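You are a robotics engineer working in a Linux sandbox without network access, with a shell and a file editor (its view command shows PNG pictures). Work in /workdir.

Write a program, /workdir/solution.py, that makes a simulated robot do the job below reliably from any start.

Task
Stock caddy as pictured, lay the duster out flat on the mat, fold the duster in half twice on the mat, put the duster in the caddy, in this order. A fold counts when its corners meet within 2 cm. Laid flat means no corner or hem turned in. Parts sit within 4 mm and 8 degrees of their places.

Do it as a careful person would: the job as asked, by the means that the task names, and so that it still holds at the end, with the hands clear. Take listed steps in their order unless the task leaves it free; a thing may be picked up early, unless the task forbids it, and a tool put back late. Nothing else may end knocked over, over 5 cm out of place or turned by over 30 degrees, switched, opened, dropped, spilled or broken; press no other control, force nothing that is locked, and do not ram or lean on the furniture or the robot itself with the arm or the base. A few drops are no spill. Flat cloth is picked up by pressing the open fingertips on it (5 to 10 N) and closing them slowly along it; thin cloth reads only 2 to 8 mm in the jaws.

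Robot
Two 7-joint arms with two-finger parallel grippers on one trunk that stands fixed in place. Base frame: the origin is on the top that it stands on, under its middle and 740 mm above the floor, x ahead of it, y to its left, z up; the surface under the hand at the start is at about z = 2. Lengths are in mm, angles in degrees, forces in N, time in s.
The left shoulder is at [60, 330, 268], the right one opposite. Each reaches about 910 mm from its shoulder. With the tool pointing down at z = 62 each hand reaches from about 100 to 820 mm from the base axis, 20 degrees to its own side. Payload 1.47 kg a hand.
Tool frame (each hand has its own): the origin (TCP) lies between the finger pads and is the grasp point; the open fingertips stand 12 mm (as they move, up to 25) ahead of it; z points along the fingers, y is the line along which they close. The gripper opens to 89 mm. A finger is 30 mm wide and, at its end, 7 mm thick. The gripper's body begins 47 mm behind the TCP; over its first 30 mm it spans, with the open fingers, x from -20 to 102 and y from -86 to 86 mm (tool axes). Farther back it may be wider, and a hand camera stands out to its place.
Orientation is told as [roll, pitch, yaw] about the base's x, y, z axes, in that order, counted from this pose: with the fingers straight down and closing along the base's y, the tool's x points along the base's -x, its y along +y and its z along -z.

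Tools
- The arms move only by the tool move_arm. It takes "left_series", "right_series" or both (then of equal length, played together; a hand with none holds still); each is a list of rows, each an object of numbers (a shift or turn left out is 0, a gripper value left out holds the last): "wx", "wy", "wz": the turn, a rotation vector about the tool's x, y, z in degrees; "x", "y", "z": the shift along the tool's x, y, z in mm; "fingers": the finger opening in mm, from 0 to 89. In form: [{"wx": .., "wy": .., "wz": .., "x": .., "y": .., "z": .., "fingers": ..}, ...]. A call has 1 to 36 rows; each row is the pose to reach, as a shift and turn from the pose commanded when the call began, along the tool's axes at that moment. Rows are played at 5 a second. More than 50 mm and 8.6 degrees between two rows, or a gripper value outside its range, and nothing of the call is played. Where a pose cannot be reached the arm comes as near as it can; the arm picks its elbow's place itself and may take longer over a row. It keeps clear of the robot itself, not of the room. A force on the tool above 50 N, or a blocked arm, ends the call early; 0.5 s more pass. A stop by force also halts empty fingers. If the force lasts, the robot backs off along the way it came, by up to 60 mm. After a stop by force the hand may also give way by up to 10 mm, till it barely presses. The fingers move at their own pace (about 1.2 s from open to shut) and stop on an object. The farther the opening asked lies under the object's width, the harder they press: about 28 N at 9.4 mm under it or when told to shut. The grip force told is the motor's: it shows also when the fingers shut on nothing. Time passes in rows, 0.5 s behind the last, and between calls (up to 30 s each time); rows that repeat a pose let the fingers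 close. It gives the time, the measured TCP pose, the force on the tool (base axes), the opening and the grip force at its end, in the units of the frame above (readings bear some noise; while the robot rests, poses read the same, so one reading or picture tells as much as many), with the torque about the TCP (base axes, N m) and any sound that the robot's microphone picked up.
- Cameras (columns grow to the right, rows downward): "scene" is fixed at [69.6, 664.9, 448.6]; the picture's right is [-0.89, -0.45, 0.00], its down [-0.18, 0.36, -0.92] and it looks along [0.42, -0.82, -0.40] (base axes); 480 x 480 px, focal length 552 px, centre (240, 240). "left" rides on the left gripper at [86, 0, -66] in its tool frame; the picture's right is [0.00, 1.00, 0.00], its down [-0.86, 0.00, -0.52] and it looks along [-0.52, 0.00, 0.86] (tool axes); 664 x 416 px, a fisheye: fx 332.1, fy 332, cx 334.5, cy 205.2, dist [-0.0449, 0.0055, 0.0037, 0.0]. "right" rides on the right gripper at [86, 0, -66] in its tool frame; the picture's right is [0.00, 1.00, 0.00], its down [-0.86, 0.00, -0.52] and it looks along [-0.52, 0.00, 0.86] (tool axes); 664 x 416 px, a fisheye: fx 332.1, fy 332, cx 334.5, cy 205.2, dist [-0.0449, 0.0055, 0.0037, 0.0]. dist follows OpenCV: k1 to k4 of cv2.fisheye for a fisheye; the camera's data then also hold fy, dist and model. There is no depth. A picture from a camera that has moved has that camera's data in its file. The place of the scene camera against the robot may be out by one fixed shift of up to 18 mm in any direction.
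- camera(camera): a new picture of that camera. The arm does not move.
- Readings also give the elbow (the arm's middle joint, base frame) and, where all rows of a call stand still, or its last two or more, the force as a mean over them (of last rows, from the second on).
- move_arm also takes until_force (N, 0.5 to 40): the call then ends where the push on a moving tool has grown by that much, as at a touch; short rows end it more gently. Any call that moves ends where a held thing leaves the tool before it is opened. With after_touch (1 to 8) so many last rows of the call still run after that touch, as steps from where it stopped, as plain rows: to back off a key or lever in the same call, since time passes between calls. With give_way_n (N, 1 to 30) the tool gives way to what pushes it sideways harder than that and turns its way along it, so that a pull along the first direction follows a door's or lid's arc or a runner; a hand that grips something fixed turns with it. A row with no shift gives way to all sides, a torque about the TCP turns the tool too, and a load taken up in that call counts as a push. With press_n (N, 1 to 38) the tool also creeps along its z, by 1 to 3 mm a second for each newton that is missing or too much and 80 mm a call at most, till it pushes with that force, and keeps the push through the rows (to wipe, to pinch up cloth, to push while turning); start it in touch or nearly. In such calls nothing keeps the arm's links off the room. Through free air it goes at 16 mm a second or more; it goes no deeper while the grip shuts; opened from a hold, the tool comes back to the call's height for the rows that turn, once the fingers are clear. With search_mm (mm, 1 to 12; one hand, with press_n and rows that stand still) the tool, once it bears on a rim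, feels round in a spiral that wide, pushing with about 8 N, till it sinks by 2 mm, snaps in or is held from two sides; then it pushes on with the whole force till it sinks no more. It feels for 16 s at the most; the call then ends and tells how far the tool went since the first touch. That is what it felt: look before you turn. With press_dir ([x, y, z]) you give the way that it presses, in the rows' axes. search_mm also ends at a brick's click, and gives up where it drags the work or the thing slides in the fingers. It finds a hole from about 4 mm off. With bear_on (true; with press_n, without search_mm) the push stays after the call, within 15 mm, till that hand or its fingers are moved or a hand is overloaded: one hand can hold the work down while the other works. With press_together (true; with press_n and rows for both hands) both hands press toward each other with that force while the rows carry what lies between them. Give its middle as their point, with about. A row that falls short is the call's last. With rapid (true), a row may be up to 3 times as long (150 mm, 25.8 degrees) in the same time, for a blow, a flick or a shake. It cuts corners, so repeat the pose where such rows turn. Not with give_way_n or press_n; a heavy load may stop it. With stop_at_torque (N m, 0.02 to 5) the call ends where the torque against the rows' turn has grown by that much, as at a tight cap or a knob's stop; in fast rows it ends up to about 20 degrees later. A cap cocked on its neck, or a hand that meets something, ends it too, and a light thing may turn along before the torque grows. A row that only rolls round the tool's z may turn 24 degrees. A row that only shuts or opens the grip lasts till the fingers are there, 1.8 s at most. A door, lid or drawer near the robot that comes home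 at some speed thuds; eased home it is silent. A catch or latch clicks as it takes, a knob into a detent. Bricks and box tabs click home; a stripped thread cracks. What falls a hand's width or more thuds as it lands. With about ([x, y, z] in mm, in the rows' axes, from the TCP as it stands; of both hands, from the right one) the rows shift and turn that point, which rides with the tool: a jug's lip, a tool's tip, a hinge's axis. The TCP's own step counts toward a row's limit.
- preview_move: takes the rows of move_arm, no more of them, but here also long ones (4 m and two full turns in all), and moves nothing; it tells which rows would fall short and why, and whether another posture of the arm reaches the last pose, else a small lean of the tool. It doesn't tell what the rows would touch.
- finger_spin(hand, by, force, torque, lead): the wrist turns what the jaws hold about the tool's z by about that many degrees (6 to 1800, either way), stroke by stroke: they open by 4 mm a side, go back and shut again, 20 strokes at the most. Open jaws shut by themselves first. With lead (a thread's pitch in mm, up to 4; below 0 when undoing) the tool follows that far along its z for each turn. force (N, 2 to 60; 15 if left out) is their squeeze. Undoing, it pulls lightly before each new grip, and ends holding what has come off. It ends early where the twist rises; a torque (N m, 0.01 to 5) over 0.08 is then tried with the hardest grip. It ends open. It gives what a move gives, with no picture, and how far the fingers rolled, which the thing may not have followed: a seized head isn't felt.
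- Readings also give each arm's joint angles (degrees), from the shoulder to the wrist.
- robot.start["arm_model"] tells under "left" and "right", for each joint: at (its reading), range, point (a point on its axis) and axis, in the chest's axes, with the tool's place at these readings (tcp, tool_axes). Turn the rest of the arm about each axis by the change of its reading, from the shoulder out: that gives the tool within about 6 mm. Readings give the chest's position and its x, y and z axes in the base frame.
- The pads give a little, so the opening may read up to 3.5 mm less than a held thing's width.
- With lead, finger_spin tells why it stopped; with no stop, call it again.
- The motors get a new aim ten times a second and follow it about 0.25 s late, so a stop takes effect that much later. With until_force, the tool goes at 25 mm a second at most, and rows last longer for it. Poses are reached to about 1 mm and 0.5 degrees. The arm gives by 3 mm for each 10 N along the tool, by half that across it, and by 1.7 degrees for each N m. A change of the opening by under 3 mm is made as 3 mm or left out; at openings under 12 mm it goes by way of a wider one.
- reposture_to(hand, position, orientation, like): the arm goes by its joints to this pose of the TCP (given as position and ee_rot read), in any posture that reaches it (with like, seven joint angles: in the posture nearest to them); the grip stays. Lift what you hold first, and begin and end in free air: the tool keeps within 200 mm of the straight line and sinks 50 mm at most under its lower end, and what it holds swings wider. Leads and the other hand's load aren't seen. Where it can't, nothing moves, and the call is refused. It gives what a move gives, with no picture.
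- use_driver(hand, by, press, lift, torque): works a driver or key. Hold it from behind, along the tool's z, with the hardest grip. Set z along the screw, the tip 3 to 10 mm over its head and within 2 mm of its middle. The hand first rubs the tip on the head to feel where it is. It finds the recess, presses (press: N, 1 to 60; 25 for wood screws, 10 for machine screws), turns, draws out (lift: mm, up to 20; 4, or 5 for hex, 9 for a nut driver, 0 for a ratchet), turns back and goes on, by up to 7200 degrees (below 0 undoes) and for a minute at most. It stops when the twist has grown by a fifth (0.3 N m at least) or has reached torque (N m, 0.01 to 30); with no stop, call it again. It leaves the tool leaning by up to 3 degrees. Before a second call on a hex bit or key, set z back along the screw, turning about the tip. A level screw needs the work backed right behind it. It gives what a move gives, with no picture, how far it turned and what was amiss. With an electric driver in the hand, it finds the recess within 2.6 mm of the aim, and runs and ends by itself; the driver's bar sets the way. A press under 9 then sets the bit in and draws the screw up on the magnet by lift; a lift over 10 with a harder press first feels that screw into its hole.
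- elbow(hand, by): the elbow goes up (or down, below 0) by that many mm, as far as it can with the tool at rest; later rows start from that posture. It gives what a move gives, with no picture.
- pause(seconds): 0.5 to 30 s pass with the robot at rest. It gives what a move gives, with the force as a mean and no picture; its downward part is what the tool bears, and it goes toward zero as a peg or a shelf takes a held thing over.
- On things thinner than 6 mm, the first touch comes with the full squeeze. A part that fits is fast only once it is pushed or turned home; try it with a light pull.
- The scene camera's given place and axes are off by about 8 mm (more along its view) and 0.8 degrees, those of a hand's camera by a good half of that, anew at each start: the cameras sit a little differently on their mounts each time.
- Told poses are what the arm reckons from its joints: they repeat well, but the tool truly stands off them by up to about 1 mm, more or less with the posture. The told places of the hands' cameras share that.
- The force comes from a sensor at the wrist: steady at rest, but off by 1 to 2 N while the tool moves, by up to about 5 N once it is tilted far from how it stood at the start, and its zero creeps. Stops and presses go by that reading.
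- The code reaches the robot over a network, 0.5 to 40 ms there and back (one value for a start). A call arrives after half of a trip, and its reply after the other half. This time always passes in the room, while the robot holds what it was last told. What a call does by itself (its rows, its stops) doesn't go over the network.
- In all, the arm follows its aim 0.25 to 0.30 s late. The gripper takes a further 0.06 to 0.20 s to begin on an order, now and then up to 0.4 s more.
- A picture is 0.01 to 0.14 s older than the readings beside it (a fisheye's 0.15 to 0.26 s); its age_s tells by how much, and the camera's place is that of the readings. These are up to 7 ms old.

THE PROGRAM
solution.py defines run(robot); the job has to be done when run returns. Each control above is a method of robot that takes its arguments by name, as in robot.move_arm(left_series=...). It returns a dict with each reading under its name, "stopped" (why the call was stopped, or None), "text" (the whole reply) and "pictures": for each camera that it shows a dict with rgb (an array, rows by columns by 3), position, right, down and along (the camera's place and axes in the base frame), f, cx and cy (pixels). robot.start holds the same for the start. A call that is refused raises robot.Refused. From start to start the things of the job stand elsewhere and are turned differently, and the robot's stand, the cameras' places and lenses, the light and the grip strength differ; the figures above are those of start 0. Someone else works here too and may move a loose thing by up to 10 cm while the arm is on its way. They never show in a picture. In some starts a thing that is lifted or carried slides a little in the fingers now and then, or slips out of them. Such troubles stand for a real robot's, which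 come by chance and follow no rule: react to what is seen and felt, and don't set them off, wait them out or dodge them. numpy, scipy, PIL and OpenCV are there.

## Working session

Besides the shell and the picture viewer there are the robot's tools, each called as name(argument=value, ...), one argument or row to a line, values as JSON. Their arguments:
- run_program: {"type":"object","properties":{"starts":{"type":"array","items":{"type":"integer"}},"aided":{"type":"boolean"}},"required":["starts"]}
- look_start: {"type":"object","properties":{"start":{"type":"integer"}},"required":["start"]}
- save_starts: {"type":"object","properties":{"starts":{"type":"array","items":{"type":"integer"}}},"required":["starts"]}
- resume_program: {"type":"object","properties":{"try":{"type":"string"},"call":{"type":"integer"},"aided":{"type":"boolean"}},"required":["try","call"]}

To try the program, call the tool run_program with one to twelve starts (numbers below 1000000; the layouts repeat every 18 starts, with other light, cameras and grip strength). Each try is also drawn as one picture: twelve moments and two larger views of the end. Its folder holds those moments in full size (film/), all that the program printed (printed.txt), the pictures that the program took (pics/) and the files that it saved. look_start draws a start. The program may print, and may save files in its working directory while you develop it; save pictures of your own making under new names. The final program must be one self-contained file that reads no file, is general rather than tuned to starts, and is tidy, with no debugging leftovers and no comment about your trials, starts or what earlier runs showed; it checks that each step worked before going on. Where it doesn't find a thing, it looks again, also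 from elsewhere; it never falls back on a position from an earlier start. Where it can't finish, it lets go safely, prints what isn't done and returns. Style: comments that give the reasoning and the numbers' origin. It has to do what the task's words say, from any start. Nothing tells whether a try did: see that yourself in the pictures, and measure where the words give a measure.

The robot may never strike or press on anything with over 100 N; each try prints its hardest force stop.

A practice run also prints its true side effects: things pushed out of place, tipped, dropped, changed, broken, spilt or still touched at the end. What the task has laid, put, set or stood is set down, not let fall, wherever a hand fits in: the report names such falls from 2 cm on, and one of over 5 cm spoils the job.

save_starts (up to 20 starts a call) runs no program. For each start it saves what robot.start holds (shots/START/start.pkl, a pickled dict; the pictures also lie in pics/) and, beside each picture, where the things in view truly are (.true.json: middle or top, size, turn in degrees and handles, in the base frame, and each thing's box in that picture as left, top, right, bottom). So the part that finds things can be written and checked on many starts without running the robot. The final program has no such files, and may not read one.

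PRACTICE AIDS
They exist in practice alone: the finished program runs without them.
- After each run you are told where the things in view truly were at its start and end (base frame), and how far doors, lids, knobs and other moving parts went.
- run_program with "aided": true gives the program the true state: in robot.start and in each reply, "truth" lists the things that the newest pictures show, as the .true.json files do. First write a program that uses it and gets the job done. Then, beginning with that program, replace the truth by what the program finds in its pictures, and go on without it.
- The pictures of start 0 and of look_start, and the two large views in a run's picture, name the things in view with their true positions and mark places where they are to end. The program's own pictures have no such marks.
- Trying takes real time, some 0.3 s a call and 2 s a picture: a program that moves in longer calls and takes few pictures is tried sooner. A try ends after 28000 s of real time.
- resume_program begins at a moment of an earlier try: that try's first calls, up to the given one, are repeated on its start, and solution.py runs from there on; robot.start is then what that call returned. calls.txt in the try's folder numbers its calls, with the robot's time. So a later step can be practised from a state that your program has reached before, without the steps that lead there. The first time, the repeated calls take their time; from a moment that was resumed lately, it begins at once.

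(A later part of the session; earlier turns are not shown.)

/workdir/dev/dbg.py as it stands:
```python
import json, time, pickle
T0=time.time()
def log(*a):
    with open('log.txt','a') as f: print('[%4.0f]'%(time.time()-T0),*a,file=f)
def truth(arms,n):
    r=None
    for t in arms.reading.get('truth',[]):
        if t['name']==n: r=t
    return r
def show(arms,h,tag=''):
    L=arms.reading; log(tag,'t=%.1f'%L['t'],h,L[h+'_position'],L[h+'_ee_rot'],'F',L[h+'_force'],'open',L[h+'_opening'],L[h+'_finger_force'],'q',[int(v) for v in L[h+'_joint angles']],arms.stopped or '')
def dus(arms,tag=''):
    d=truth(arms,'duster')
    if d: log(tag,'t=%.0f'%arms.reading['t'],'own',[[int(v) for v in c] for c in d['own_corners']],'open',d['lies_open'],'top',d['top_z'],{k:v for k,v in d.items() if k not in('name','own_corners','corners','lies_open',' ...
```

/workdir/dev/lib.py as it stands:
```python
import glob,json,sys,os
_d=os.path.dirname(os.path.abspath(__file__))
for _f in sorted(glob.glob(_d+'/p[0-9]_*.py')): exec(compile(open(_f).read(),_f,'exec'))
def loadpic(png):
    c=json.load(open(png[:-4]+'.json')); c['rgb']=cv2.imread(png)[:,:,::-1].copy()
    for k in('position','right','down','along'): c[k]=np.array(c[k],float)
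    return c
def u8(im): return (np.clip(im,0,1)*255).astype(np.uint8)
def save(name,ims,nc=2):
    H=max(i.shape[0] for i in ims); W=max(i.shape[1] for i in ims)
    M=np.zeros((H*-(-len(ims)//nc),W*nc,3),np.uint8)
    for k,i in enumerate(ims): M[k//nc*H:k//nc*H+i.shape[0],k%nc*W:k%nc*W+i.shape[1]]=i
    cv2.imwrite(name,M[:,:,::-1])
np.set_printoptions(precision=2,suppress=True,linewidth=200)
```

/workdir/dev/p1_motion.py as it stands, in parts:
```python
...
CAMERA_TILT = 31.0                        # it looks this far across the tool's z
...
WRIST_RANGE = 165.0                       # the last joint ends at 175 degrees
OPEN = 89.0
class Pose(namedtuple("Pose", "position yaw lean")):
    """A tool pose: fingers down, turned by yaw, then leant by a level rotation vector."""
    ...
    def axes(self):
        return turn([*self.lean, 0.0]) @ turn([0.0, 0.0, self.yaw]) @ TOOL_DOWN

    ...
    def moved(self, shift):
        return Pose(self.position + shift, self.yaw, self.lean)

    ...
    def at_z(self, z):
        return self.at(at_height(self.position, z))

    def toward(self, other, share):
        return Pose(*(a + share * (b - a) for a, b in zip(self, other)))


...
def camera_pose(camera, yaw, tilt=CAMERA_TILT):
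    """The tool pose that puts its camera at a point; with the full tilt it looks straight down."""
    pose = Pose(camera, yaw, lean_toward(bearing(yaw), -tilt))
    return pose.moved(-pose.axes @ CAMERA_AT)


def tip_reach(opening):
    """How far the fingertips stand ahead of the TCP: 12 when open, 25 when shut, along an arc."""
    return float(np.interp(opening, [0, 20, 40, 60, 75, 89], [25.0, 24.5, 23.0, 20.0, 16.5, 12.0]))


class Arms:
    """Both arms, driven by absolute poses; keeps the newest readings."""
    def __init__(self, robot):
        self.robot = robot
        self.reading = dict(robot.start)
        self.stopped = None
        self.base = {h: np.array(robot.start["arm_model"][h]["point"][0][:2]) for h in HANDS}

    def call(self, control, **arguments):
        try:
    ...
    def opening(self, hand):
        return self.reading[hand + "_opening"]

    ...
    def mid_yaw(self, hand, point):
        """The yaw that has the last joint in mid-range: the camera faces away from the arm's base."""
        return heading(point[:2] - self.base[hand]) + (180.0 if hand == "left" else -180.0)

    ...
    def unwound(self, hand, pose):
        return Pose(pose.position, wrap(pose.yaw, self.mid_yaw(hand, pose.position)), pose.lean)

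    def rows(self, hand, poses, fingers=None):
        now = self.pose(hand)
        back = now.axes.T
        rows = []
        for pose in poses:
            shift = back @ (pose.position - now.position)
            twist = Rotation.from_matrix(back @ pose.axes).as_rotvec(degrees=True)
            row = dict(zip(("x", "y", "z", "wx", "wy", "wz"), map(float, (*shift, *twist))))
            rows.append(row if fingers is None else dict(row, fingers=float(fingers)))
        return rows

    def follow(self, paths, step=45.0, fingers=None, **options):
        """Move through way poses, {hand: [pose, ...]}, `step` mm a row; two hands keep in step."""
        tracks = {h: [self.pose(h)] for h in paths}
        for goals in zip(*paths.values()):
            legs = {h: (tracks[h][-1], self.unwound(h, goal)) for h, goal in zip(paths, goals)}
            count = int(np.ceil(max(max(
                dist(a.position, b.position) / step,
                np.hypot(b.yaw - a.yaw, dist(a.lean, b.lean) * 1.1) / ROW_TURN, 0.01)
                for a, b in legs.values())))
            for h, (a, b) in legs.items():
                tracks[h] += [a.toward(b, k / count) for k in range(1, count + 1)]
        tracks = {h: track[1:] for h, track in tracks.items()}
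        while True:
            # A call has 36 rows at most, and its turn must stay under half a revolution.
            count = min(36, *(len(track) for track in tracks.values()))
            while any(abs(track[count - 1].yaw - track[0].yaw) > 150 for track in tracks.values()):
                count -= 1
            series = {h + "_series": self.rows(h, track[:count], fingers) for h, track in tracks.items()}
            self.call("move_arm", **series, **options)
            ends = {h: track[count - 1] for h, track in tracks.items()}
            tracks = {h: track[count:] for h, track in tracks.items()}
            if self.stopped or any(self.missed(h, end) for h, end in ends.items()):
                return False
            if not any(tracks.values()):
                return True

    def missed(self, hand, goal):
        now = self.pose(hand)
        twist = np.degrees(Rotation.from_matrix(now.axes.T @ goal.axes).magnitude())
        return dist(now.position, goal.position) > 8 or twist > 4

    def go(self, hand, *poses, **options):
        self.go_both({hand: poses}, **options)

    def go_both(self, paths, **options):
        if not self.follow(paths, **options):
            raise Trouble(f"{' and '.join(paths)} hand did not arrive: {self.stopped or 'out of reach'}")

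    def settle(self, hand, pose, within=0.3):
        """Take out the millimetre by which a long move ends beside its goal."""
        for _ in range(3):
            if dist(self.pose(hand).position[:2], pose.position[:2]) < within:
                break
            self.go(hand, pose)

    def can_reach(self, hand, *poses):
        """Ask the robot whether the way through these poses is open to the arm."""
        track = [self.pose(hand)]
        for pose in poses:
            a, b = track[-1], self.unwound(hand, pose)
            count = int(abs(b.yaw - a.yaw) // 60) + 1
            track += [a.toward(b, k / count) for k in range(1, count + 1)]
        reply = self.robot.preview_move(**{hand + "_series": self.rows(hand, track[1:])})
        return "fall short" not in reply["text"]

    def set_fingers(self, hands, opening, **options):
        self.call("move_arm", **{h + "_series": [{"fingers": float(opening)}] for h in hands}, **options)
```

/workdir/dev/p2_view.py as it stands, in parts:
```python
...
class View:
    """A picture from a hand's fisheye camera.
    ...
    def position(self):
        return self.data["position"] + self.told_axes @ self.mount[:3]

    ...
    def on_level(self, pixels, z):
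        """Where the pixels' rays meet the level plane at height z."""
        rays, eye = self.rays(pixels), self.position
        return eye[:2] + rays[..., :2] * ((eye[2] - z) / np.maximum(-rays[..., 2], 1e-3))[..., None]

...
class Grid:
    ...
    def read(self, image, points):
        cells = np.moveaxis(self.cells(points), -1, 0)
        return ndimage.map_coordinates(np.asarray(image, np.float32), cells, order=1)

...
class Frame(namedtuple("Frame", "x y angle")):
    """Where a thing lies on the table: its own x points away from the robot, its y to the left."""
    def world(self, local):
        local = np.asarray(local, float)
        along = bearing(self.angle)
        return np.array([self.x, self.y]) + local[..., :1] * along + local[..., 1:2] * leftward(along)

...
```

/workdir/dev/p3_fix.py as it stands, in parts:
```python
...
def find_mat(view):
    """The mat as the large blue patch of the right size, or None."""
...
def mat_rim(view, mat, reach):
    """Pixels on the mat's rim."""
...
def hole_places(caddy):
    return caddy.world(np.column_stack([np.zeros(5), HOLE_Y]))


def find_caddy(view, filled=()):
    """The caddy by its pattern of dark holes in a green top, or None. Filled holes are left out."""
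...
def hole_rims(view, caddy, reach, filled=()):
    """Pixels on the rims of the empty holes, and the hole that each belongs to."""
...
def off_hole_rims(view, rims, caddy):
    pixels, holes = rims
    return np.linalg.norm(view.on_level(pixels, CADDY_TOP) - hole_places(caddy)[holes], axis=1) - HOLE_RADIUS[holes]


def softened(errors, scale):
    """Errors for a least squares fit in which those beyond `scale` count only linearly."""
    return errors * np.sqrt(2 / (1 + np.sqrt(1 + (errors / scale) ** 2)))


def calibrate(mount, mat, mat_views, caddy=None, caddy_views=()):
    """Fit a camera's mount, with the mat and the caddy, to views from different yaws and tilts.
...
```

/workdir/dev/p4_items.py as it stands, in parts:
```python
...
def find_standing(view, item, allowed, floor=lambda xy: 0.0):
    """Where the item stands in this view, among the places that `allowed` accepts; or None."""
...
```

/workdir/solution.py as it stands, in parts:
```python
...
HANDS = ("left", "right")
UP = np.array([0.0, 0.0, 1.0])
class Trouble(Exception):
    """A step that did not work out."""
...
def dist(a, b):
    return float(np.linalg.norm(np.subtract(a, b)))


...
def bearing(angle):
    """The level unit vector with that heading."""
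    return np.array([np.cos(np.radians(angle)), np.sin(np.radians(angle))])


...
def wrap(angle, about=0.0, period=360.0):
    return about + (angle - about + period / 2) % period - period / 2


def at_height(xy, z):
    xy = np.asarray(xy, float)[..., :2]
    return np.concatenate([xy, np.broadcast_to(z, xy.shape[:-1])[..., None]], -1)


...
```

```bash
cd /workdir; python3 - <<'EOF'
s=open('dev/p1_motion.py').read()
s=s.replace('''        self.base = {h: np.array(robot.start["arm_model"][h]["point"][0][:2]) for h in HANDS}
''','''        self.base = {h: np.array(robot.start["arm_model"][h]["point"][0][:2]) for h in HANDS}
        self.aim = {h: self.pose(h) for h in HANDS}  # the pose last commanded, which rows count from
''')
s=s.replace('''        now = self.pose(hand)
        back = now.axes.T
''','''        now = self.aim[hand]
        back = now.axes.T
''')
s=s.replace('''        tracks = {h: [self.pose(h)] for h in paths}
''','''        tracks = {h: [self.aim[h]] for h in paths}
''')
s=s.replace('''            tracks = {h: track[count:] for h, track in tracks.items()}
            if self.stopped''','''            tracks = {h: track[count:] for h, track in tracks.items()}
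            self.track_aims(ends)
            if self.stopped''')
s=s.replace('''    def missed(self, hand, goal):''','''    def track_aims(self, goals):
        """The arm ends up to 1 mm beside its aim, at random; so trust the goal, unless it gave up on it."""
        for hand, goal in goals.items():
            now = self.pose(hand)
            goal = Pose(goal.position, wrap(goal.yaw, now.yaw), goal.lean)
            off = self.stopped or dist(now.position, goal.position) > 4 or self.missed(hand, goal)
            self.aim[hand] = goal.toward(now, 1.0 if off else 0.2)

    def missed(self, hand, goal):''')
a=s.index('    def settle('); b=s.index('    def can_reach')
s=s[:a]+s[b:]
s=s.replace('''        track = [self.pose(hand)]
''','''        track = [self.aim[hand]]
''')
s=s.rstrip('\n')+'''

    def press(self, hands, rows, force, **options):
        """Play rows while the tools press along their z; they end where the pressing took them."""
        reply = self.call("move_arm", **{h + "_series": rows for h in hands}, press_n=force, **options)
        self.aim.update({h: self.pose(h) for h in hands})
        return reply


'''
open('dev/p1_motion.py','w').write(s)
EOF
cat > dev/p5_bench.py <<'EOF'
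# ---------------------------------------------------------------------------------------------
# The workbench: looking round, and keeping clear of what stands there
# ---------------------------------------------------------------------------------------------

# The leaflet stands behind the mat and the wall behind that; figures in the mat's frame, measured
# in pictures. The leaflet's width allows for its standing 60 mm to either side.
LEAFLET_FOOT, LEAFLET_LEAN, LEAFLET_TOP = 192.0, 0.5, 270.0
LEAFLET_SIDES = (-275.0, 220.0)
WALL = 390.0
MAST_RADIUS, ARM_RADIUS = 85.0, 100.0  # with the distance that the robot keeps from itself
NEAREST, FARTHEST = 185.0, 700.0       # the reach from an arm's base with the fingers down
TRAVEL_Z = 300.0                       # a TCP this high has the whole hand above the leaflet


def hand_points(pose, opening):
    """Points on the outside of a hand: fingers, linkage, body, camera and wrist."""
    tip, half = tip_reach(opening), opening / 2
    slabs = [((-15, 0, 15), half, tip), ((-15, 0, 15), half + 8, tip), ((-15, 0, 15), half + 14, tip - 18),
             ((-18, 0, 18), half + 28, tip - 38), ((-20, 20), half + 42, -47), ((-42, 42), 55, -77),
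             ((70, 102), 25, -47), ((115,), 25, -90), ((-45, 45), 35, -200)]
    local = np.array([[x, side * y, z] for xs, y, z in slabs for x in xs for side in (-1, 1)])
    return pose.position + local @ pose.axes.T


class Bench:
    """What the robot knows of its workbench, and its means of looking at it."""

    def __init__(self, robot):
        self.arms = Arms(robot)
        self.mounts = {h: np.zeros(6) for h in HANDS}
        self.mat = self.caddy = None

    def look(self, *hands):
        """New views. A picture is up to 0.26 s older than its pose, so the arms come to rest first."""
        self.arms.call("pause", seconds=0.5)
        views = [View(self.arms.robot.camera(camera=h)["pictures"][h], self.mounts[h], self.arms.opening(h))
                 for h in hands]
        return views[0] if len(views) == 1 else views

    def room(self, hand, points):
        """How far points are from the wall, the leaflet, the mast and the arms' columns."""
        x, y = self.mat.local(points).T
        z = points[:, 2]
        leaflet = np.max([0.9 * (LEAFLET_FOOT + LEAFLET_LEAN * z - x), z - LEAFLET_TOP,
                          LEAFLET_SIDES[0] - y, y - LEAFLET_SIDES[1]], axis=0)
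        columns = [np.linalg.norm(points[:, :2] - base, axis=1) - ARM_RADIUS for base in self.arms.base.values()]
        return float(np.min([WALL - x, leaflet, np.linalg.norm(points[:, :2], axis=1) - MAST_RADIUS, *columns]))

    def travel(self, hand, goal, height, **options):
        """Up to a height, across, and down to the goal."""
        now = self.arms.aim[hand]
        way = [now.at_z(max(height, now.position[2])), goal.at_z(max(height, goal.position[2])), goal]
        self.arms.go(hand, *way, **options)

    def parking(self, hand):
        """A pose out of the other hand's way."""
        side = 1 if hand == "left" else -1
        return Pose([340.0, 440.0 * side, TRAVEL_Z + 30], 150.0 * side)

    def park(self, hand):
        goal = self.parking(hand)
        if dist(self.arms.aim[hand].position, goal.position) > 10:
            self.travel(hand, goal._replace(yaw=self.arms.aim[hand].yaw) if self.arms.wrist(
                hand, goal.position, self.arms.aim[hand].yaw) < 140 else goal, 200.0)

    def survey(self):
        """Find the mat and the caddy and calibrate both cameras; gives the left camera's views."""
        arms = self.arms
        arms.go_both({h: [arms.aim[h].at_z(max(arms.aim[h].position[2], TRAVEL_Z + 30))] for h in HANDS}, fingers=OPEN)
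        mat = caddy = None
        for place, yaw in (((380, -380, 480), -90), ((420, -250, 520), -120), ((380, -480, 520), -60)):
            arms.go_both({"left": [camera_pose((400, 150, 480), 90)], "right": [camera_pose(place, yaw)]})
            left, right = ([view] for view in self.look(*HANDS))
            mat, caddy = mat or find_mat(right[0]), caddy or find_caddy(right[0])
            if mat and caddy:
                break
        else:
            raise Trouble("the mat and the caddy were not found")
        # Different yaws, heights and tilts separate the mount's six figures from one another.
        for yaw, tilt, height, aside in ((180, 20, 300, (60, 230)), (270, 8, 360, (20, 330)), (270, 25, 250, (0, 200))):
            holes = at_height(caddy.world((0, 0)), height - 30)
            over_holes = camera_pose(holes + at_height(bearing(-yaw) * (tilt - CAMERA_TILT) * 3, 0.0), -yaw, tilt)
            arms.go_both({"left": [camera_pose(at_height(mat.world(aside), height + 50), yaw, tilt)],
                          "right": [over_holes]})
            for views, view in zip((left, right), self.look(*HANDS)):
                views.append(view)
        self.mat, self.caddy = calibrate(self.mounts["right"], mat, right, caddy, right[1:])
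        calibrate(self.mounts["left"], self.mat, left)
        return left


EOF
cat > dev/p6_stock.py <<'EOF'
# ---------------------------------------------------------------------------------------------
# Stocking the caddy
# ---------------------------------------------------------------------------------------------

CARRY_Z = 135.0   # a carried item's foot passes 15 mm over the tallest item in the caddy
JAW_PLAY = 18.0   # the jaws come down this much wider than the item
GOOD_FIT = 0.42   # the overlap from which a sighting counts; true ones reach 0.5 to 0.9


class Stocker:
    """Brings each item to its hole. The right hand does it; the left passes on what is too far."""

    def __init__(self, bench, views):
        self.bench, self.arms = bench, bench.arms
        self.filled = set()
        self.seen = {}
        self.note(views)

    def floor(self, point):
        return MAT_Z if (np.abs(self.bench.mat.local(point)) < MAT_SIZE / 2).all() else 0.0

    def open_table(self, point):
        """Whether a loose item can be there: not in the leaflet, which shows look-alikes, nor the caddy."""
        x, y = self.bench.mat.local(point)
        in_leaflet = x > LEAFLET_FOOT and LEAFLET_SIDES[0] < y < LEAFLET_SIDES[1] - 40
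        in_caddy = dist(self.bench.caddy.local(point)[:1], 0) < 35 and abs(self.bench.caddy.local(point)[1]) < 115
        return x < WALL and not in_leaflet and not in_caddy and min(
            self.arms.radius(h, point) for h in HANDS) < FARTHEST + 100

    def loose(self):
        return [item for item in ITEMS if item.hole not in self.filled]

    def note(self, views):
        """Take the best sighting of each loose item in these views; gives the items seen."""
        fresh = {}
        for item in self.loose():
            found = [find_standing(view, item, self.open_table, self.floor) for view in views]
            best = max((s for s in found if s), key=lambda s: s.score, default=None)
            if best and best.score > GOOD_FIT:
                fresh[item] = best
        self.seen.update(fresh)
        return fresh

    def search(self, item):
        """Look over the table from several sides until the item shows."""
        self.seen.pop(item, None)
        mat = self.bench.mat
        for hand, aside, yaw in (("right", (60, 60), -270), ("left", (60, 620), 270), ("left", (-20, 380), 20),
                                 ("left", (220, 400), 180), ("right", (60, -60), -180), ("right", (0, -200), -90)):
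            self.bench.park("left" if hand == "right" else "right")
            self.bench.travel(hand, camera_pose(at_height(mat.world(aside), 400.0), yaw, 8.0), TRAVEL_Z, fingers=OPEN)
            if item in self.note([self.bench.look(hand)]):
                return
        raise Trouble(f"the {item.name} was not found")

    def grasp_pose(self, item, foot, yaw):
        return Pose(foot + UP * (item.grip + tip_reach(item.width)), yaw)

    def clearance(self, hand, item, pose):
        """The room that the open hand has at a grasp, from the furniture and the other items."""
        points = hand_points(pose, item.width + JAW_PLAY)
        room = self.bench.room(hand, points)
        for other in self.loose():
            if other != item and other in self.seen:
                aside = np.linalg.norm(points[:, :2] - self.seen[other].foot[:2], axis=1) - other.width / 2
                room = min(room, np.maximum(aside, points[:, 2] - other.height).min())
        return room

    def plan_grasp(self, item, keep=None):
        """The hand and the pose that take the item with most room; `keep` is a (hand, yaw) to prefer."""
        foot = self.seen[item].foot
        options = []
        for hand in HANDS:
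            radius = self.arms.radius(hand, foot)
            if not NEAREST < radius < FARTHEST + (15 if hand == "left" else -15):
                continue
            for yaw in [*range(-360, 360, 10), *([keep[1]] if keep else [])]:
                wrist = self.arms.wrist(hand, foot, yaw)
                if wrist < WRIST_RANGE and abs(yaw - self.arms.mid_yaw(hand, foot)) <= 180:
                    pose = self.grasp_pose(item, foot, yaw)
                    room = self.clearance(hand, item, pose)
                    # More than 15 mm of room is of no use; then the right hand, which saves passing
                    # the item on, and a yaw near the one at the caddy decide.
                    merit = min(room, 15.0) + 8 * (hand == "right") + 5 * ((hand, yaw) == keep)
                    options.append((merit - abs(abs(yaw) - 240) / 100 - max(wrist - 140, 0) / 5, room, hand, pose))
        _, room, hand, pose = max(options, key=lambda option: option[0], default=(0, -99, None, None))
        if room < -3:
            raise Trouble(f"no hand can get at the {item.name}")
        return hand, pose

    def pick(self, item):
        """Take the item, looking once more from just above it; gives the hand that holds it."""
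        arms, keep = self.arms, None
        for _ in range(6):
            if item not in self.seen:
                self.search(item)
            hand, grasp = self.plan_grasp(item, keep)
            if keep != (hand, grasp.yaw) or dist(grasp.position[:2], arms.aim[hand].position[:2]) > 8:
                keep = hand, grasp.yaw
                self.bench.park("left" if hand == "right" else "right")
                hover = grasp.at_z(max(i.height for i in self.loose()) + 40)
                self.bench.travel(hand, hover, self.transit_height(hand, hover), fingers=OPEN)
                if item not in self.note([self.bench.look(hand)]):
                    del self.seen[item]
                log('hover',item.name,hand,round(grasp.yaw),'room %.0f'%self.clearance(hand,item,grasp),self.seen.get(item),(truth(arms,item.name) or {}).get('centre'))  #DBG
                continue
            arms.go(hand, grasp.at_z(arms.aim[hand].position[2]), fingers=item.width + JAW_PLAY)
            arms.go(hand, grasp, step=20.0)
            show(arms,hand,'down')  #DBG
            arms.set_fingers([hand], item.width - 12)
            show(arms,hand,'shut')  #DBG
            del self.seen[item]
            if abs(arms.opening(hand) - item.width) < 8:
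                return hand
            arms.set_fingers([hand], item.width + JAW_PLAY)
            arms.go(hand, grasp.moved(UP * CARRY_Z))
            keep = None
        raise Trouble(f"the {item.name} could not be taken")

    def transit_height(self, hand, goal, least=160.0):
        """The lowest height from which the hand's way to a goal passes the leaflet."""
        now, goal = self.arms.aim[hand], self.arms.unwound(hand, goal)
        for height in np.arange(least, TRAVEL_Z + 30, 20.0):
            way = [now.toward(goal, share).at_z(height) for share in np.linspace(0, 1, 15)]
            room = [self.bench.room(hand, hand_points(pose, OPEN)) for pose in way]
            if min(room) >= min(20.0, room[0], room[-1]):
                return height
        return TRAVEL_Z + 30

    def carry(self, hand, item, goal):
        """Lift the item and bring it over a goal, a grasp pose."""
        above = goal.at_z(self.grasp_pose(item, UP * CARRY_Z, 0).position[2])
        self.bench.travel(hand, above, self.transit_height(hand, above, above.position[2]), step=35.0)
        if abs(self.arms.opening(hand) - item.width) > 9:
            raise Trouble(f"the {item.name} slipped out")

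    def let_go(self, hand, item):
        self.arms.set_fingers([hand], item.width + JAW_PLAY)
        self.arms.go(hand, self.arms.aim[hand].at_z(item.height + 60))

    def pass_on(self, item):
        """The left hand stands the item on the mat, where both hands have room."""
        foot = at_height(self.bench.mat.world((50, 110)), MAT_Z)
        yaw = wrap(self.arms.aim["left"].yaw, self.arms.mid_yaw("left", foot))
        goal = self.grasp_pose(item, foot, np.clip(yaw, -20, 280))
        if self.bench.room("left", hand_points(goal, OPEN)) < 20:
            goal = goal._replace(yaw=90.0 if yaw < 180 else 270.0)
        self.carry("left", item, goal)
        self.arms.go("left", goal.moved(UP * 15))
        self.arms.follow({"left": [goal.moved(UP * -8)]}, step=5.0, until_force=3.0)
        show(self.arms,'left','stood')  #DBG
        self.let_go("left", item)
        self.seen[item] = Sighting(foot, UP, 1.0)

    def check_caddy(self, view):
        """Correct the caddy's place by the rims of its empty holes; false if they are not there."""
        caddy = self.bench.caddy
        for reach in (4.0, 2.0):
            rims = hole_rims(view, caddy, reach, self.filled)
            if len(rims[1]) < 14:
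                return False
            fit = least_squares(lambda p: softened(off_hole_rims(view, rims, Frame(*p, caddy.angle)), 0.3), caddy[:2])
            caddy = Frame(*fit.x, caddy.angle)
        log('caddy',np.array(caddy)-self.bench.caddy,len(rims[1]),np.median(np.abs(fit.fun)))  #DBG
        if np.median(np.abs(fit.fun)) > 0.4:
            return False
        self.bench.caddy = caddy
        return True

    def seat_pose(self, item):
        """The jaws close across the row of holes, and the camera is on the side of the empty ones."""
        caddy = self.bench.caddy
        return self.grasp_pose(item, at_height(hole_places(caddy)[item.hole], CADDY_FLOOR), caddy.angle + 90)

    def insert(self, item):
        arms = self.arms
        self.carry("right", item, self.seat_pose(item))
        view = self.bench.look("right")
        self.check_caddy(view)
        seat = self.seat_pose(item)
        depth = CADDY_TOP - CADDY_FLOOR
        arms.go("right", seat.moved(UP * (depth + 10)), step=30.0)
        show(arms,'right','over %s'%seat.position.round(1))  #DBG
        arms.follow({"right": [seat.moved(UP * -6)]}, step=5.0, until_force=4.0)
        show(arms,'right','touch')  #DBG
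        if arms.pose("right").position[2] > seat.position[2] + 3:
            reply = arms.press(["right"], [{"z": 0.0}] * 3, 8.0, search_mm=4.0)
            log([l for l in reply['text'].split('\n') if not l.startswith(('left','right_','chest','t:'))])  #DBG
            show(arms,'right','searched')  #DBG
        self.let_go("right", item)
        log('END',truth(arms,item.name))  #DBG

    def stock(self):
        for item in ITEMS:
            while self.pick(item) == "left":
                self.pass_on(item)
            self.insert(item)
            self.filled.add(item.hole)


EOF
cat > dev/e6.py <<'EOF'
def run(robot):
    b=Bench(robot)
    views=b.survey(); log('t',b.arms.reading['t'],b.mounts,b.mat,b.caddy)
    s=Stocker(b,views)
    for it,v in s.seen.items(): log(it.name,(v.foot[:2]-truth(b.arms,it.name)['centre'][:2]).round(1),round(v.score,2))
    s.stock()
    pickle.dump((b.mounts,tuple(b.mat),tuple(b.caddy)),open('state.pkl','wb'))
EOF
cat > dev/mk.sh <<'EOF'
#!/bin/sh
# development build: all parts, the logging helpers and a driver
cd /workdir; cat dev/p[0-9]_*.py dev/dbg.py "$@" > solution.py; python3 -m py_compile solution.py && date
EOF
chmod +x dev/mk.sh; echo "np.set_printoptions(precision=2,suppress=True,linewidth=250,legacy='1.25')" >> dev/dbg.py; dev/mk.sh dev/e6.py
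```

```text
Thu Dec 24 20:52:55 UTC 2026
```

run_program(
  starts=[0,4],
  aided=true,
)

```text
start 0: the program ran to its end; ended at 235 s after 134 calls; force stops 0; side effects: none; picture: runs/008_start0/film.png
truly, at the start (base frame, mm): screen spray middle [449.0, 274.0, 58.0], turned 85.0 degrees; swab tube middle [626.0, 182.0, 45.0], turned -84.0 degrees; air blower middle [498.0, 130.0, 54.0], turned -149.0 degrees; keyboard brush middle [426.0, 58.0, 48.0], turned -137.0 degrees; putty pot middle [402.0, 115.0, 30.0], turned 148.0 degrees; duster middle [184.0, 205.0, 17.0], its own corners [[280.0, 258.0, 1.0], [250.0, 203.0, 29.0], [96.0, 129.0, 1.0], [108.0, 250.0, 17.0]], 25% lying open; mat top [347.0, -150.0, 2.0], turned -90.0 degrees; caddy top [288.0, -475.0, 4.0], turned -90.0 degrees; leaflet middle [643.0, -158.0, 133.0], turned -89.0 degrees
truly, at the end (base frame, mm): screen spray middle [410.0, -394.0, 62.0], turned 60.0 degrees; swab tube middle [410.0, -439.0, 49.0], turned -114.0 degrees; air blower middle [409.0, -488.0, 58.0], turned -157.0 degrees; keyboard brush middle [410.0, -536.0, 52.0], turned -167.0 degrees; putty pot middle [410.0, -576.0, 34.0], turned 118.0 degrees; duster middle [184.0, 205.0, 17.0], its own corners [[280.0, 258.0, 1.0], [250.0, 203.0, 29.0], [96.0, 129.0, 1.0], [108.0, 250.0, 17.0]], 25% lying open; mat top [347.0, -150.0, 2.0], turned -90.0 degrees; caddy top [284.0, -483.0, 4.0], turned -90.0 degrees; caddy middle [313.0, -483.0, 15.0], turned -90.0 degrees; black plug middle [339.0, -779.0, 6.0], turned -90.0 degrees; black video lead middle [264.0, -825.0, 3.0]; black plug middle [339.0, -871.0, 6.0], turned -90.0 degrees

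start 4: the program crashed; ended at 130 s after 70 calls; force stops 0; side effects: none; picture: runs/008_start4/film.png
truly, at the start (base frame, mm): screen spray middle [639.0, 163.0, 58.0], turned 112.0 degrees; swab tube middle [412.0, 263.0, 45.0], turned 108.0 degrees; air blower middle [398.0, 18.0, 54.0], turned -117.0 degrees; keyboard brush middle [681.0, 22.0, 48.0], turned 88.0 degrees; putty pot middle [487.0, 105.0, 30.0], turned 70.0 degrees; duster middle [248.0, 19.0, 16.0], its own corners [[351.0, 48.0, 1.0], [299.0, -10.0, 20.0], [159.0, -67.0, 1.0], [164.0, 65.0, 16.0]], 26% lying open; mat top [347.0, -250.0, 2.0], turned -90.0 degrees; caddy top [288.0, -575.0, 4.0], turned -90.0 degrees; leaflet middle [646.0, -270.0, 133.0], turned -90.0 degrees; caddy middle [317.0, -575.0, 15.0], turned -90.0 degrees; red t-shirt middle [348.0, 487.0, 30.0], its own corners (two of the hem, then the upper outer ends) [[313.0, 498.0, 2.0], [323.0, 556.0, 2.0], [304.0, 519.0, 23.0], [383.0, 487.0, 2.0]], the middle of its top edge [381.0, 551.0, 2.0], 21% lying open
truly, at the end (base frame, mm): screen spray middle [410.0, -492.0, 62.0], turned 84.0 degrees; swab tube middle [412.0, 263.0, 45.0], turned 108.0 degrees; air blower middle [398.0, 18.0, 54.0], turned -117.0 degrees; keyboard brush middle [681.0, 22.0, 48.0], turned 88.0 degrees; putty pot middle [487.0, 105.0, 30.0], turned 70.0 degrees; duster middle [248.0, 19.0, 16.0], its own corners [[351.0, 48.0, 1.0], [299.0, -10.0, 20.0], [159.0, -67.0, 1.0], [164.0, 65.0, 16.0]], 26% lying open; mat top [347.0, -250.0, 2.0], turned -90.0 degrees; caddy top [284.0, -582.0, 4.0], turned -90.0 degrees; red t-shirt middle [348.0, 487.0, 30.0], its own corners (two of the hem, then the upper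 outer ends) [[313.0, 498.0, 2.0], [323.0, 556.0, 2.0], [304.0, 519.0, 23.0], [383.0, 487.0, 2.0]], the middle of its top edge [381.0, 551.0, 2.0], 21% lying open; caddy middle [313.0, -582.0, 15.0], turned -90.0 degrees; leaflet middle [646.0, -270.0, 133.0], turned -90.0 degrees
Traceback (most recent call last):
  File "solution.py", line 964, in run
    s.stock()
    ~~~~~~~^^
  File "solution.py", line 938, in stock
    while self.pick(item) == "left":
          ~~~~~~~~~^^^^^^
  File "solution.py", line 861, in pick
    raise Trouble(f"the {item.name} could not be taken")
<run_path>.Trouble: the swab tube could not be taken
```

```bash
cd /workdir; cut -c1-230 runs/008_start0/log.txt
```

```text
[  39] t 19.2 {'left': array([ 5.46,  4.79, -0.43,  0.11,  0.31, -0.29]), 'right': array([ 6.86,  2.75,  3.86, -0.66, -0.29,  0.11])} Frame(x=346.6916174948037, y=-153.0754757798719, angle=0.0253072077202851) Frame(x=413.423206347
[  40] screen spray [-5.4  0.2] 0.57
[  40] swab tube [ 0.1 -3.1] 0.88
[  40] air blower [ 1.7 -3.8] 0.85
[  40] keyboard brush [ 0.7 -4.2] 0.86
[  40] putty pot [ 0.4 -4.4] 0.66
[  50] hover screen spray left 240 room 68 Sighting(foot=array([447.13, 266.9 ,   0.  ]), axis=array([0., 0., 1.]), score=0.5581836700439453) [449.0, 274.0, 58.0]
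[  55] hover screen spray left 240 room 60 None [449.0, 274.0, 58.0]
[  72] hover screen spray left 240 room 65 Sighting(foot=array([447.02, 266.85,   0.  ]), axis=array([0., 0., 1.]), score=0.5822742581367493) [449.0, 274.0, 58.0]
[  77] hover screen spray left 240 room 54 Sighting(foot=array([447.19, 266.68,   0.  ]), axis=array([0., 0., 1.]), score=0.4244484603404999) [449.0, 274.0, 58.0]
[  80] down t=48.9 left [447.2, 266.2, 75.2] [0.1, -0.1, -120.1] F [-0.2, 0.3, -0.4] open 50.0 0.1 q [-45, 1, 54, 144, -2, 34, 70] 
[  82] shut t=50.2 left [447.1, 266.2, 75.1] [0.1, -0.2, -120.1] F [-0.3, -0.1, -0.1] open 31.5 27.9 q [-45, 1, 54, 144, -2, 34, 70] 
[  90] stood t=56.4 left [397.3, -42.6, 76.5] [-0.1, -0.1, -120.0] F [-0.2, 0.2, 1.3] open 31.5 27.9 q [-78, -33, 121, 118, 37, 49, 81] stopped in row 5 (left hand): the force on the tool changed by as much as was asked; the comma
[ 102] hover screen spray right -240 room 45 Sighting(foot=array([400.35, -34.95,   2.  ]), axis=array([0., 0., 1.]), score=0.7631646990776062) [401.0, -36.0, 60.0]
[ 108] hover screen spray right -240 room 39 Sighting(foot=array([400.35, -35.39,   2.  ]), axis=array([0., 0., 1.]), score=0.7612422704696655) [401.0, -36.0, 60.0]
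[ 111] down t=72.7 right [399.3, -35.0, 77.5] [0.0, 0.0, 120.1] F [-0.1, 0.0, 0.3] open 50.0 0.0 q [-5, 14, 46, 131, -16, 39, 113] 
[ 112] shut t=74.0 right [399.7, -35.2, 77.6] [0.0, -0.1, 120.1] F [0.2, 0.3, 0.7] open 31.9 28.0 q [-5, 14, 46, 131, -16, 39, 112] 
[ 121] caddy [0.32 0.87 0.  ] 95 0.10564312905599185
[ 123] over [ 413.6 -384.5   79.6] t=80.2 right [413.5, -384.0, 115.9] [0.0, 0.1, 90.3] F [0.3, -0.1, -0.4] open 31.9 27.9 q [-29, -11, 21, 149, 6, 42, 76] 
[ 126] touch t=81.7 right [413.8, -384.2, 103.4] [0.0, 0.1, 90.3] F [0.2, -0.1, -0.6] open 31.9 27.5 q [-29, -10, 21, 149, 5, 39, 76] stopped in row 5 (right hand): the force on the tool changed by as much as was asked; the comman
[ 155] ["right joints allow a turn about the tool's z of: [100.0, -250.0]", 'the right tool went since the first touch: [-8.3, -5.9, -0.4]']
[ 155] searched t=100.0 right [405.7, -390.2, 79.5] [-1.0, 0.3, 92.9] F [4.9, -1.2, 5.6] open 31.9 27.8 q [-29, -7, 20, 153, 4, 33, 73] 
[ 158] END {'name': 'screen spray', 'centre': [407.0, -391.0, 62.0], 'size': [32.0, 32.0, 116.0], 'yaw': 61.0, 'tilt': 0, 'foot_top_z': [4.0, 120.0]}
[ 167] hover swab tube left 240 room 33 Sighting(foot=array([623.97, 175.37,   0.  ]), axis=array([0., 0., 1.]), score=0.835564374923706) [626.0, 182.0, 45.0]
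[ 169] down t=112.1 left [624.3, 175.5, 72.7] [0.0, 0.2, -120.0] F [0.1, 0.4, 0.5] open 43.3 0.1 q [-9, 36, 29, 98, -22, 51, 89] 
[ 171] shut t=113.4 left [624.2, 175.4, 72.6] [0.0, 0.2, -120.0] F [0.1, 0.2, 0.2] open 24.4 27.2 q [-9, 36, 29, 98, -22, 51, 89] 
[ 181] stood t=120.1 left [396.6, -42.9, 74.1] [0.0, 0.2, -120.0] F [-0.3, 0.6, 0.5] open 24.4 27.9 q [9, 24, 39, 119, -22, 43, 123] stopped in row 5 (left hand): the force on the tool changed by as much as was asked; the commande
[ 194] hover swab tube right -240 room 46 Sighting(foot=array([398.81, -37.41,   2.  ]), axis=array([0., 0., 1.]), score=0.7985419631004333) [400.0, -37.0, 47.0]
[ 198] down t=135.3 right [398.2, -36.4, 74.7] [0.1, -0.2, 119.9] F [-0.1, 0.3, 0.4] open 42.8 0.0 q [-10, 16, 51, 132, -19, 39, 115] 
[ 199] shut t=136.7 right [398.1, -36.5, 74.6] [0.1, -0.2, 119.9] F [0.0, 0.0, 0.2] open 24.4 27.8 q [-10, 16, 51, 132, -19, 39, 115] 
[ 209] caddy [-5.69 -6.41  0.  ] 87 0.17195825769288178
[ 211] over [ 408.  -434.9   76.1] t=143.1 right [408.4, -435.1, 113.0] [-0.1, -0.1, 90.3] F [-0.1, 0.2, 0.3] open 24.4 27.8 q [-36, -10, 20, 148, 5, 41, 68] 
[ 216] touch t=145.5 right [408.2, -434.9, 76.8] [0.1, -0.2, 90.3] F [-0.7, 0.0, 1.1] open 24.4 27.7 q [-36, -4, 20, 149, 2, 34, 70] stopped in row 9 (right hand): the force on the tool changed by as much as was asked; the command
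[ 218] END {'name': 'swab tube', 'centre': [408.0, -436.0, 49.0], 'size': [25.0, 25.0, 90.0], 'yaw': -113.0, 'tilt': 0, 'foot_top_z': [4.0, 94.0]}
[ 225] hover air blower right -260 room 19 Sighting(foot=array([497.83, 130.64,   0.  ]), axis=array([0., 0., 1.]), score=0.8497728109359741) [498.0, 130.0, 54.0]
[ 229] hover air blower right -260 room 26 Sighting(foot=array([497.89, 130.14,   0.  ]), axis=array([0., 0., 1.]), score=0.8505743741989136) [498.0, 130.0, 54.0]
[ 232] down t=158.3 right [499.3, 131.4, 57.9] [0.0, -0.1, 100.1] F [-0.3, 0.0, 5.9] open 60.5 0.1 q [19, 50, 37, 81, -33, 59, 144] 
[ 235] shut t=160.3 right [497.7, 131.3, 59.9] [0.3, 0.0, 100.0] F [-2.0, -1.3, 8.9] open 36.8 16.3 q [19, 50, 37, 81, -32, 59, 144] 
[ 246] caddy [ 0.51 -0.36  0.  ] 99 0.19530554063614308
[ 248] over [ 408.6 -484.3   59.7] t=168.1 right [409.2, -484.7, 94.8] [0.0, 0.0, 90.3] F [0.2, 0.0, 0.0] open 36.3 15.3 q [-38, -3, 14, 145, 1, 38, 64] 
[ 252] touch t=170.3 right [409.1, -484.0, 65.2] [0.0, 0.0, 90.2] F [-0.3, 0.7, 1.0] open 36.3 15.3 q [-38, 0, 14, 146, 0, 32, 66] stopped in row 9 (right hand): the force on the tool changed by as much as was asked; the commanded
[ 286] ["right joints allow a turn about the tool's z of: [110.0, -230.0]", 'the right tool went since the first touch: [-2.3, -2.4, 0.4]']
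[ 286] searched t=187.4 right [407.0, -486.4, 65.5] [-1.1, 0.3, 92.9] F [5.1, 1.5, 5.5] open 36.3 15.9 q [-37, 0, 13, 148, 0, 30, 62] 
[ 290] END {'name': 'air blower', 'centre': [409.0, -487.0, 58.0], 'size': [42.0, 42.0, 108.0], 'yaw': -157.0, 'tilt': 0, 'foot_top_z': [4.0, 112.0]}
[ 297] hover keyboard brush right -240 room 34 Sighting(foot=array([424.89,  58.7 ,   0.  ]), axis=array([0., 0., 1.]), score=0.8069853782653809) [426.0, 58.0, 48.0]
[ 300] down t=199.1 right [425.3, 59.4, 60.0] [-0.2, -0.1, 120.2] F [0.1, -0.2, 0.0] open 40.3 0.0 q [9, 32, 40, 112, -29, 46, 126] 
[ 302] shut t=200.4 right [425.3, 59.4, 58.6] [-0.2, -0.1, 120.2] F [0.4, 0.0, 0.1] open 22.1 27.9 q [9, 32, 40, 112, -29, 45, 126] 
[ 312] caddy [ 0.54 -2.99  0.  ] 72 0.12365573517854374
[ 314] over [ 409.2 -534.7   61.4] t=207.8 right [409.3, -534.7, 97.5] [-0.3, -0.1, 90.2] F [0.0, 0.2, -0.2] open 22.1 28.3 q [-37, 0, 7, 141, 0, 38, 59] 
[ 318] touch t=210.2 right [409.8, -534.5, 62.8] [-0.2, -0.2, 90.2] F [-0.1, 0.4, 1.0] open 22.1 27.5 q [-37, 5, 6, 142, 0, 32, 59] stopped in row 9 (right hand): the force on the tool changed by as much as was asked; the commande
[ 322] END {'name': 'keyboard brush', 'centre': [410.0, -536.0, 52.0], 'size': [24.0, 24.0, 96.0], 'yaw': -167.0, 'tilt': 0, 'foot_top_z': [4.0, 100.0]}
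[ 329] hover putty pot right -240 room 105 Sighting(foot=array([401.27, 115.88,   0.  ]), axis=array([0., 0., 1.]), score=0.8142848014831543) [402.0, 115.0, 30.0]
[ 331] down t=220.9 right [401.8, 115.5, 54.0] [0.4, 0.1, 119.8] F [0.1, -0.1, 0.4] open 46.0 0.0 q [17, 38, 40, 104, -31, 49, 132] 
[ 333] shut t=222.3 right [401.5, 115.6, 54.8] [-0.1, 0.2, 119.8] F [0.6, -0.2, 1.0] open 28.3 27.5 q [17, 37, 40, 104, -31, 49, 133] 
[ 345] caddy [ 0.05 -0.27  0.  ] 36 0.07920890352783355
[ 347] over [ 409.3 -575.5   59.9] t=230.4 right [410.3, -575.5, 94.4] [0.0, 0.1, 90.3] F [0.1, -0.1, -0.3] open 28.3 27.3 q [-37, 4, 2, 136, 0, 39, 55] 
[ 351] touch t=232.8 right [409.8, -575.2, 58.8] [0.1, 0.0, 90.2] F [-0.7, 0.5, 1.3] open 28.3 27.7 q [-36, 9, 1, 137, 0, 33, 55] stopped in row 9 (right hand): the force on the tool changed by as much as was asked; the commanded 
[ 354] END {'name': 'putty pot', 'centre': [410.0, -576.0, 34.0], 'size': [29.0, 29.0, 60.0], 'yaw': 118.0, 'tilt': 0, 'foot_top_z': [4.0, 64.0]}
```

```bash
cd /workdir; cut -c1-200 runs/008_start4/log.txt | grep -v 'down\|shut' | head -30; cat > dev/t4.py <<'EOF'
from lib import *
for run,tm in (('008_start0',(347,-150)),('008_start4',(347,-250))):
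  ims=[]
  for h in HANDS:
    fs=sorted(glob.glob(f'runs/{run}/pics/*_{h}.png'))[1:5]
    m=np.zeros(6); V=[View(loadpic(f),m) for f in fs]
    if h=='right': mat,caddy=calibrate(m,find_mat(V[0]),V,find_caddy(V[0]),V[1:]); print(np.array(mat),np.array(caddy))
    else: mat=Frame(*tm,0); calibrate(m,mat,V)
    print(h,m)
    for v in V:
        px=mat_rim(v,Frame(*tm,0),6); P=Frame(*tm,0).local(v.on_level(px,2)); k=(np.abs(P)/MAT_SIZE).argmax(1); o=''
        for ax in(0,1):
            for sg in(1,-1):
                q=P[(k==ax)&(P[:,ax]*sg>0),ax]; o+=f' {np.median(q):7.1f}±{q.std():.1f}({len(q)})' if len(q) else '      -     '
        print(o)
        im=u8(v.rgb)
        for p in px: cv2.circle(im,tuple(int(round(a)) for a in p),1,(255,0,0),-1)
        ims.append(cv2.resize(im,None,fx=.7,fy=.7))
  if run=='008_start0': save('v/a.png',ims,4)
EOF
python3 dev/t4.py
```

```text
[  31] t 16.9 {'left': array([ 5.67,  9.37,  2.04,  0.32, -0.54, -0.4 ]), 'right': array([-3.01,  2.22, -2.1 , -0.64,  0.39, -0.36])} Frame(x=347.33866695417413, y=-251.9282805618505, angle=-0.0907010
[  33] screen spray [ 5.2 -0.3] 0.61
[  33] swab tube [-4.8  3.4] 0.87
[  33] air blower [ 5.3 -2.4] 0.84
[  33] keyboard brush [2.7 3. ] 0.8
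[  33] putty pot [5.  0.8] 0.85
[  42] hover screen spray left 250 room 24 Sighting(foot=array([641.11, 155.48,   0.  ]), axis=array([0., 0., 1.]), score=0.6555446982383728) [639.0, 163.0, 58.0]
[  47] hover screen spray left 250 room 27 Sighting(foot=array([641.5 , 156.05,   0.  ]), axis=array([0., 0., 1.]), score=0.6263448596000671) [639.0, 163.0, 58.0]
[  61] stood t=39.2 left [397.8, -142.4, 76.9] [0.0, 0.0, -110.0] F [0.5, 0.4, 0.3] open 31.6 27.5 q [9, 47, 57, 97, -45, 60, 151] stopped in row 5 (left hand): the force on the tool changed by as muc
[  73] hover screen spray right -240 room 75 Sighting(foot=array([ 398.9 , -136.66,    2.  ]), axis=array([0., 0., 1.]), score=0.7408365607261658) [400.0, -137.0, 60.0]
[  85] caddy [0.47 0.51 0.  ] 97 0.10667978536115677
[  87] over [ 414.1 -484.7   79.6] t=59.4 right [414.6, -484.4, 115.9] [-0.1, 0.2, 90.1] F [0.1, 0.2, -0.6] open 31.6 27.7 q [-10, -5, -12, 143, -2, 41, 68] 
[  89] touch t=60.9 right [414.8, -483.8, 103.1] [-0.1, 0.2, 90.1] F [0.0, 0.3, -0.9] open 31.6 28.0 q [-10, -4, -12, 144, -1, 39, 67] stopped in row 4 (right hand): the force on the tool changed by a
[ 120] ["right joints allow a turn about the tool's z of: [110.0, -230.0]", 'the right tool went since the first touch: [-6.7, -7.8, 0.1]']
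[ 120] searched t=79.4 right [408.6, -491.8, 79.5] [-1.2, 0.3, 93.1] F [6.2, 0.9, 3.9] open 31.6 27.8 q [-11, -1, -13, 146, 0, 33, 62] 
[ 123] END {'name': 'screen spray', 'centre': [410.0, -492.0, 62.0], 'size': [32.0, 32.0, 116.0], 'yaw': 84.0, 'tilt': 0, 'foot_top_z': [4.0, 120.0]}
[ 131] hover swab tube right -240 room 67 Sighting(foot=array([411.42, 262.86,   0.  ]), axis=array([0., 0., 1.]), score=0.8454725742340088) [412.0, 263.0, 45.0]
[ 142] hover swab tube left 240 room 94 Sighting(foot=array([413.73, 256.19,   0.  ]), axis=array([0., 0., 1.]), score=0.8542224168777466) [412.0, 263.0, 45.0]
[ 153] hover swab tube right -240 room 59 Sighting(foot=array([411.54, 263.03,   0.  ]), axis=array([0., 0., 1.]), score=0.8706464767456055) [412.0, 263.0, 45.0]
[ 162] hover swab tube left 240 room 94 Sighting(foot=array([413.73, 256.17,   0.  ]), axis=array([0., 0., 1.]), score=0.855434775352478) [412.0, 263.0, 45.0]
[ 172] hover swab tube right -240 room 59 Sighting(foot=array([411.84, 263.06,   0.  ]), axis=array([0., 0., 1.]), score=0.8650361895561218) [412.0, 263.0, 45.0]
[ 181] hover swab tube left 240 room 94 Sighting(foot=array([413.62, 256.1 ,   0.  ]), axis=array([0., 0., 1.]), score=0.8332124352455139) [412.0, 263.0, 45.0]
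left [ 6.72 -2.1  -0.29 -0.24  0.03  0.05]
   173.2±0.3(20)  -174.1±0.1(21)   179.8±0.3(28)      -     
   173.3±0.3(20)  -174.0±0.1(21)   179.7±0.3(28)      -     
   173.6±0.1(30)  -173.2±0.3(15)   179.0±0.2(28)  -177.4±0.4(30)
   173.7±0.3(30)  -174.1±0.3(9)   181.2±0.3(27)  -177.4±0.9(26)Traceback (most recent call last):
  File "/workdir/dev/t4.py", line 7, in <module>
    if h=='right': mat,caddy=calibrate(m,find_mat(V[0]),V,find_caddy(V[0]),V[1:]); print(np.array(mat),np.array(caddy))
                             ~~~~~~~~~^^^^^^^^^^^^^^^^^^^^^^^^^^^^^^^^^^^^^^^^^^^
  File "/workdir/dev/p3_fix.py", line 114, in calibrate
    rims = [mat_rim(view, things[0] if things else mat, reach + 2) for view in mat_views]
            ~~~~~~~^^^^^^^^^^^^^^^^^^^^^^^^^^^^^^^^^^^^^^^^^^^^^^^
  File "/workdir/dev/p3_fix.py", line 39, in mat_rim
    outward = at_height(Frame(0, 0, mat.angle).world(np.repeat(sides, len(spread), 0)), 0.0)
                                    ^^^^^^^^^
AttributeError: 'NoneType' object has no attribute 'angle'
```

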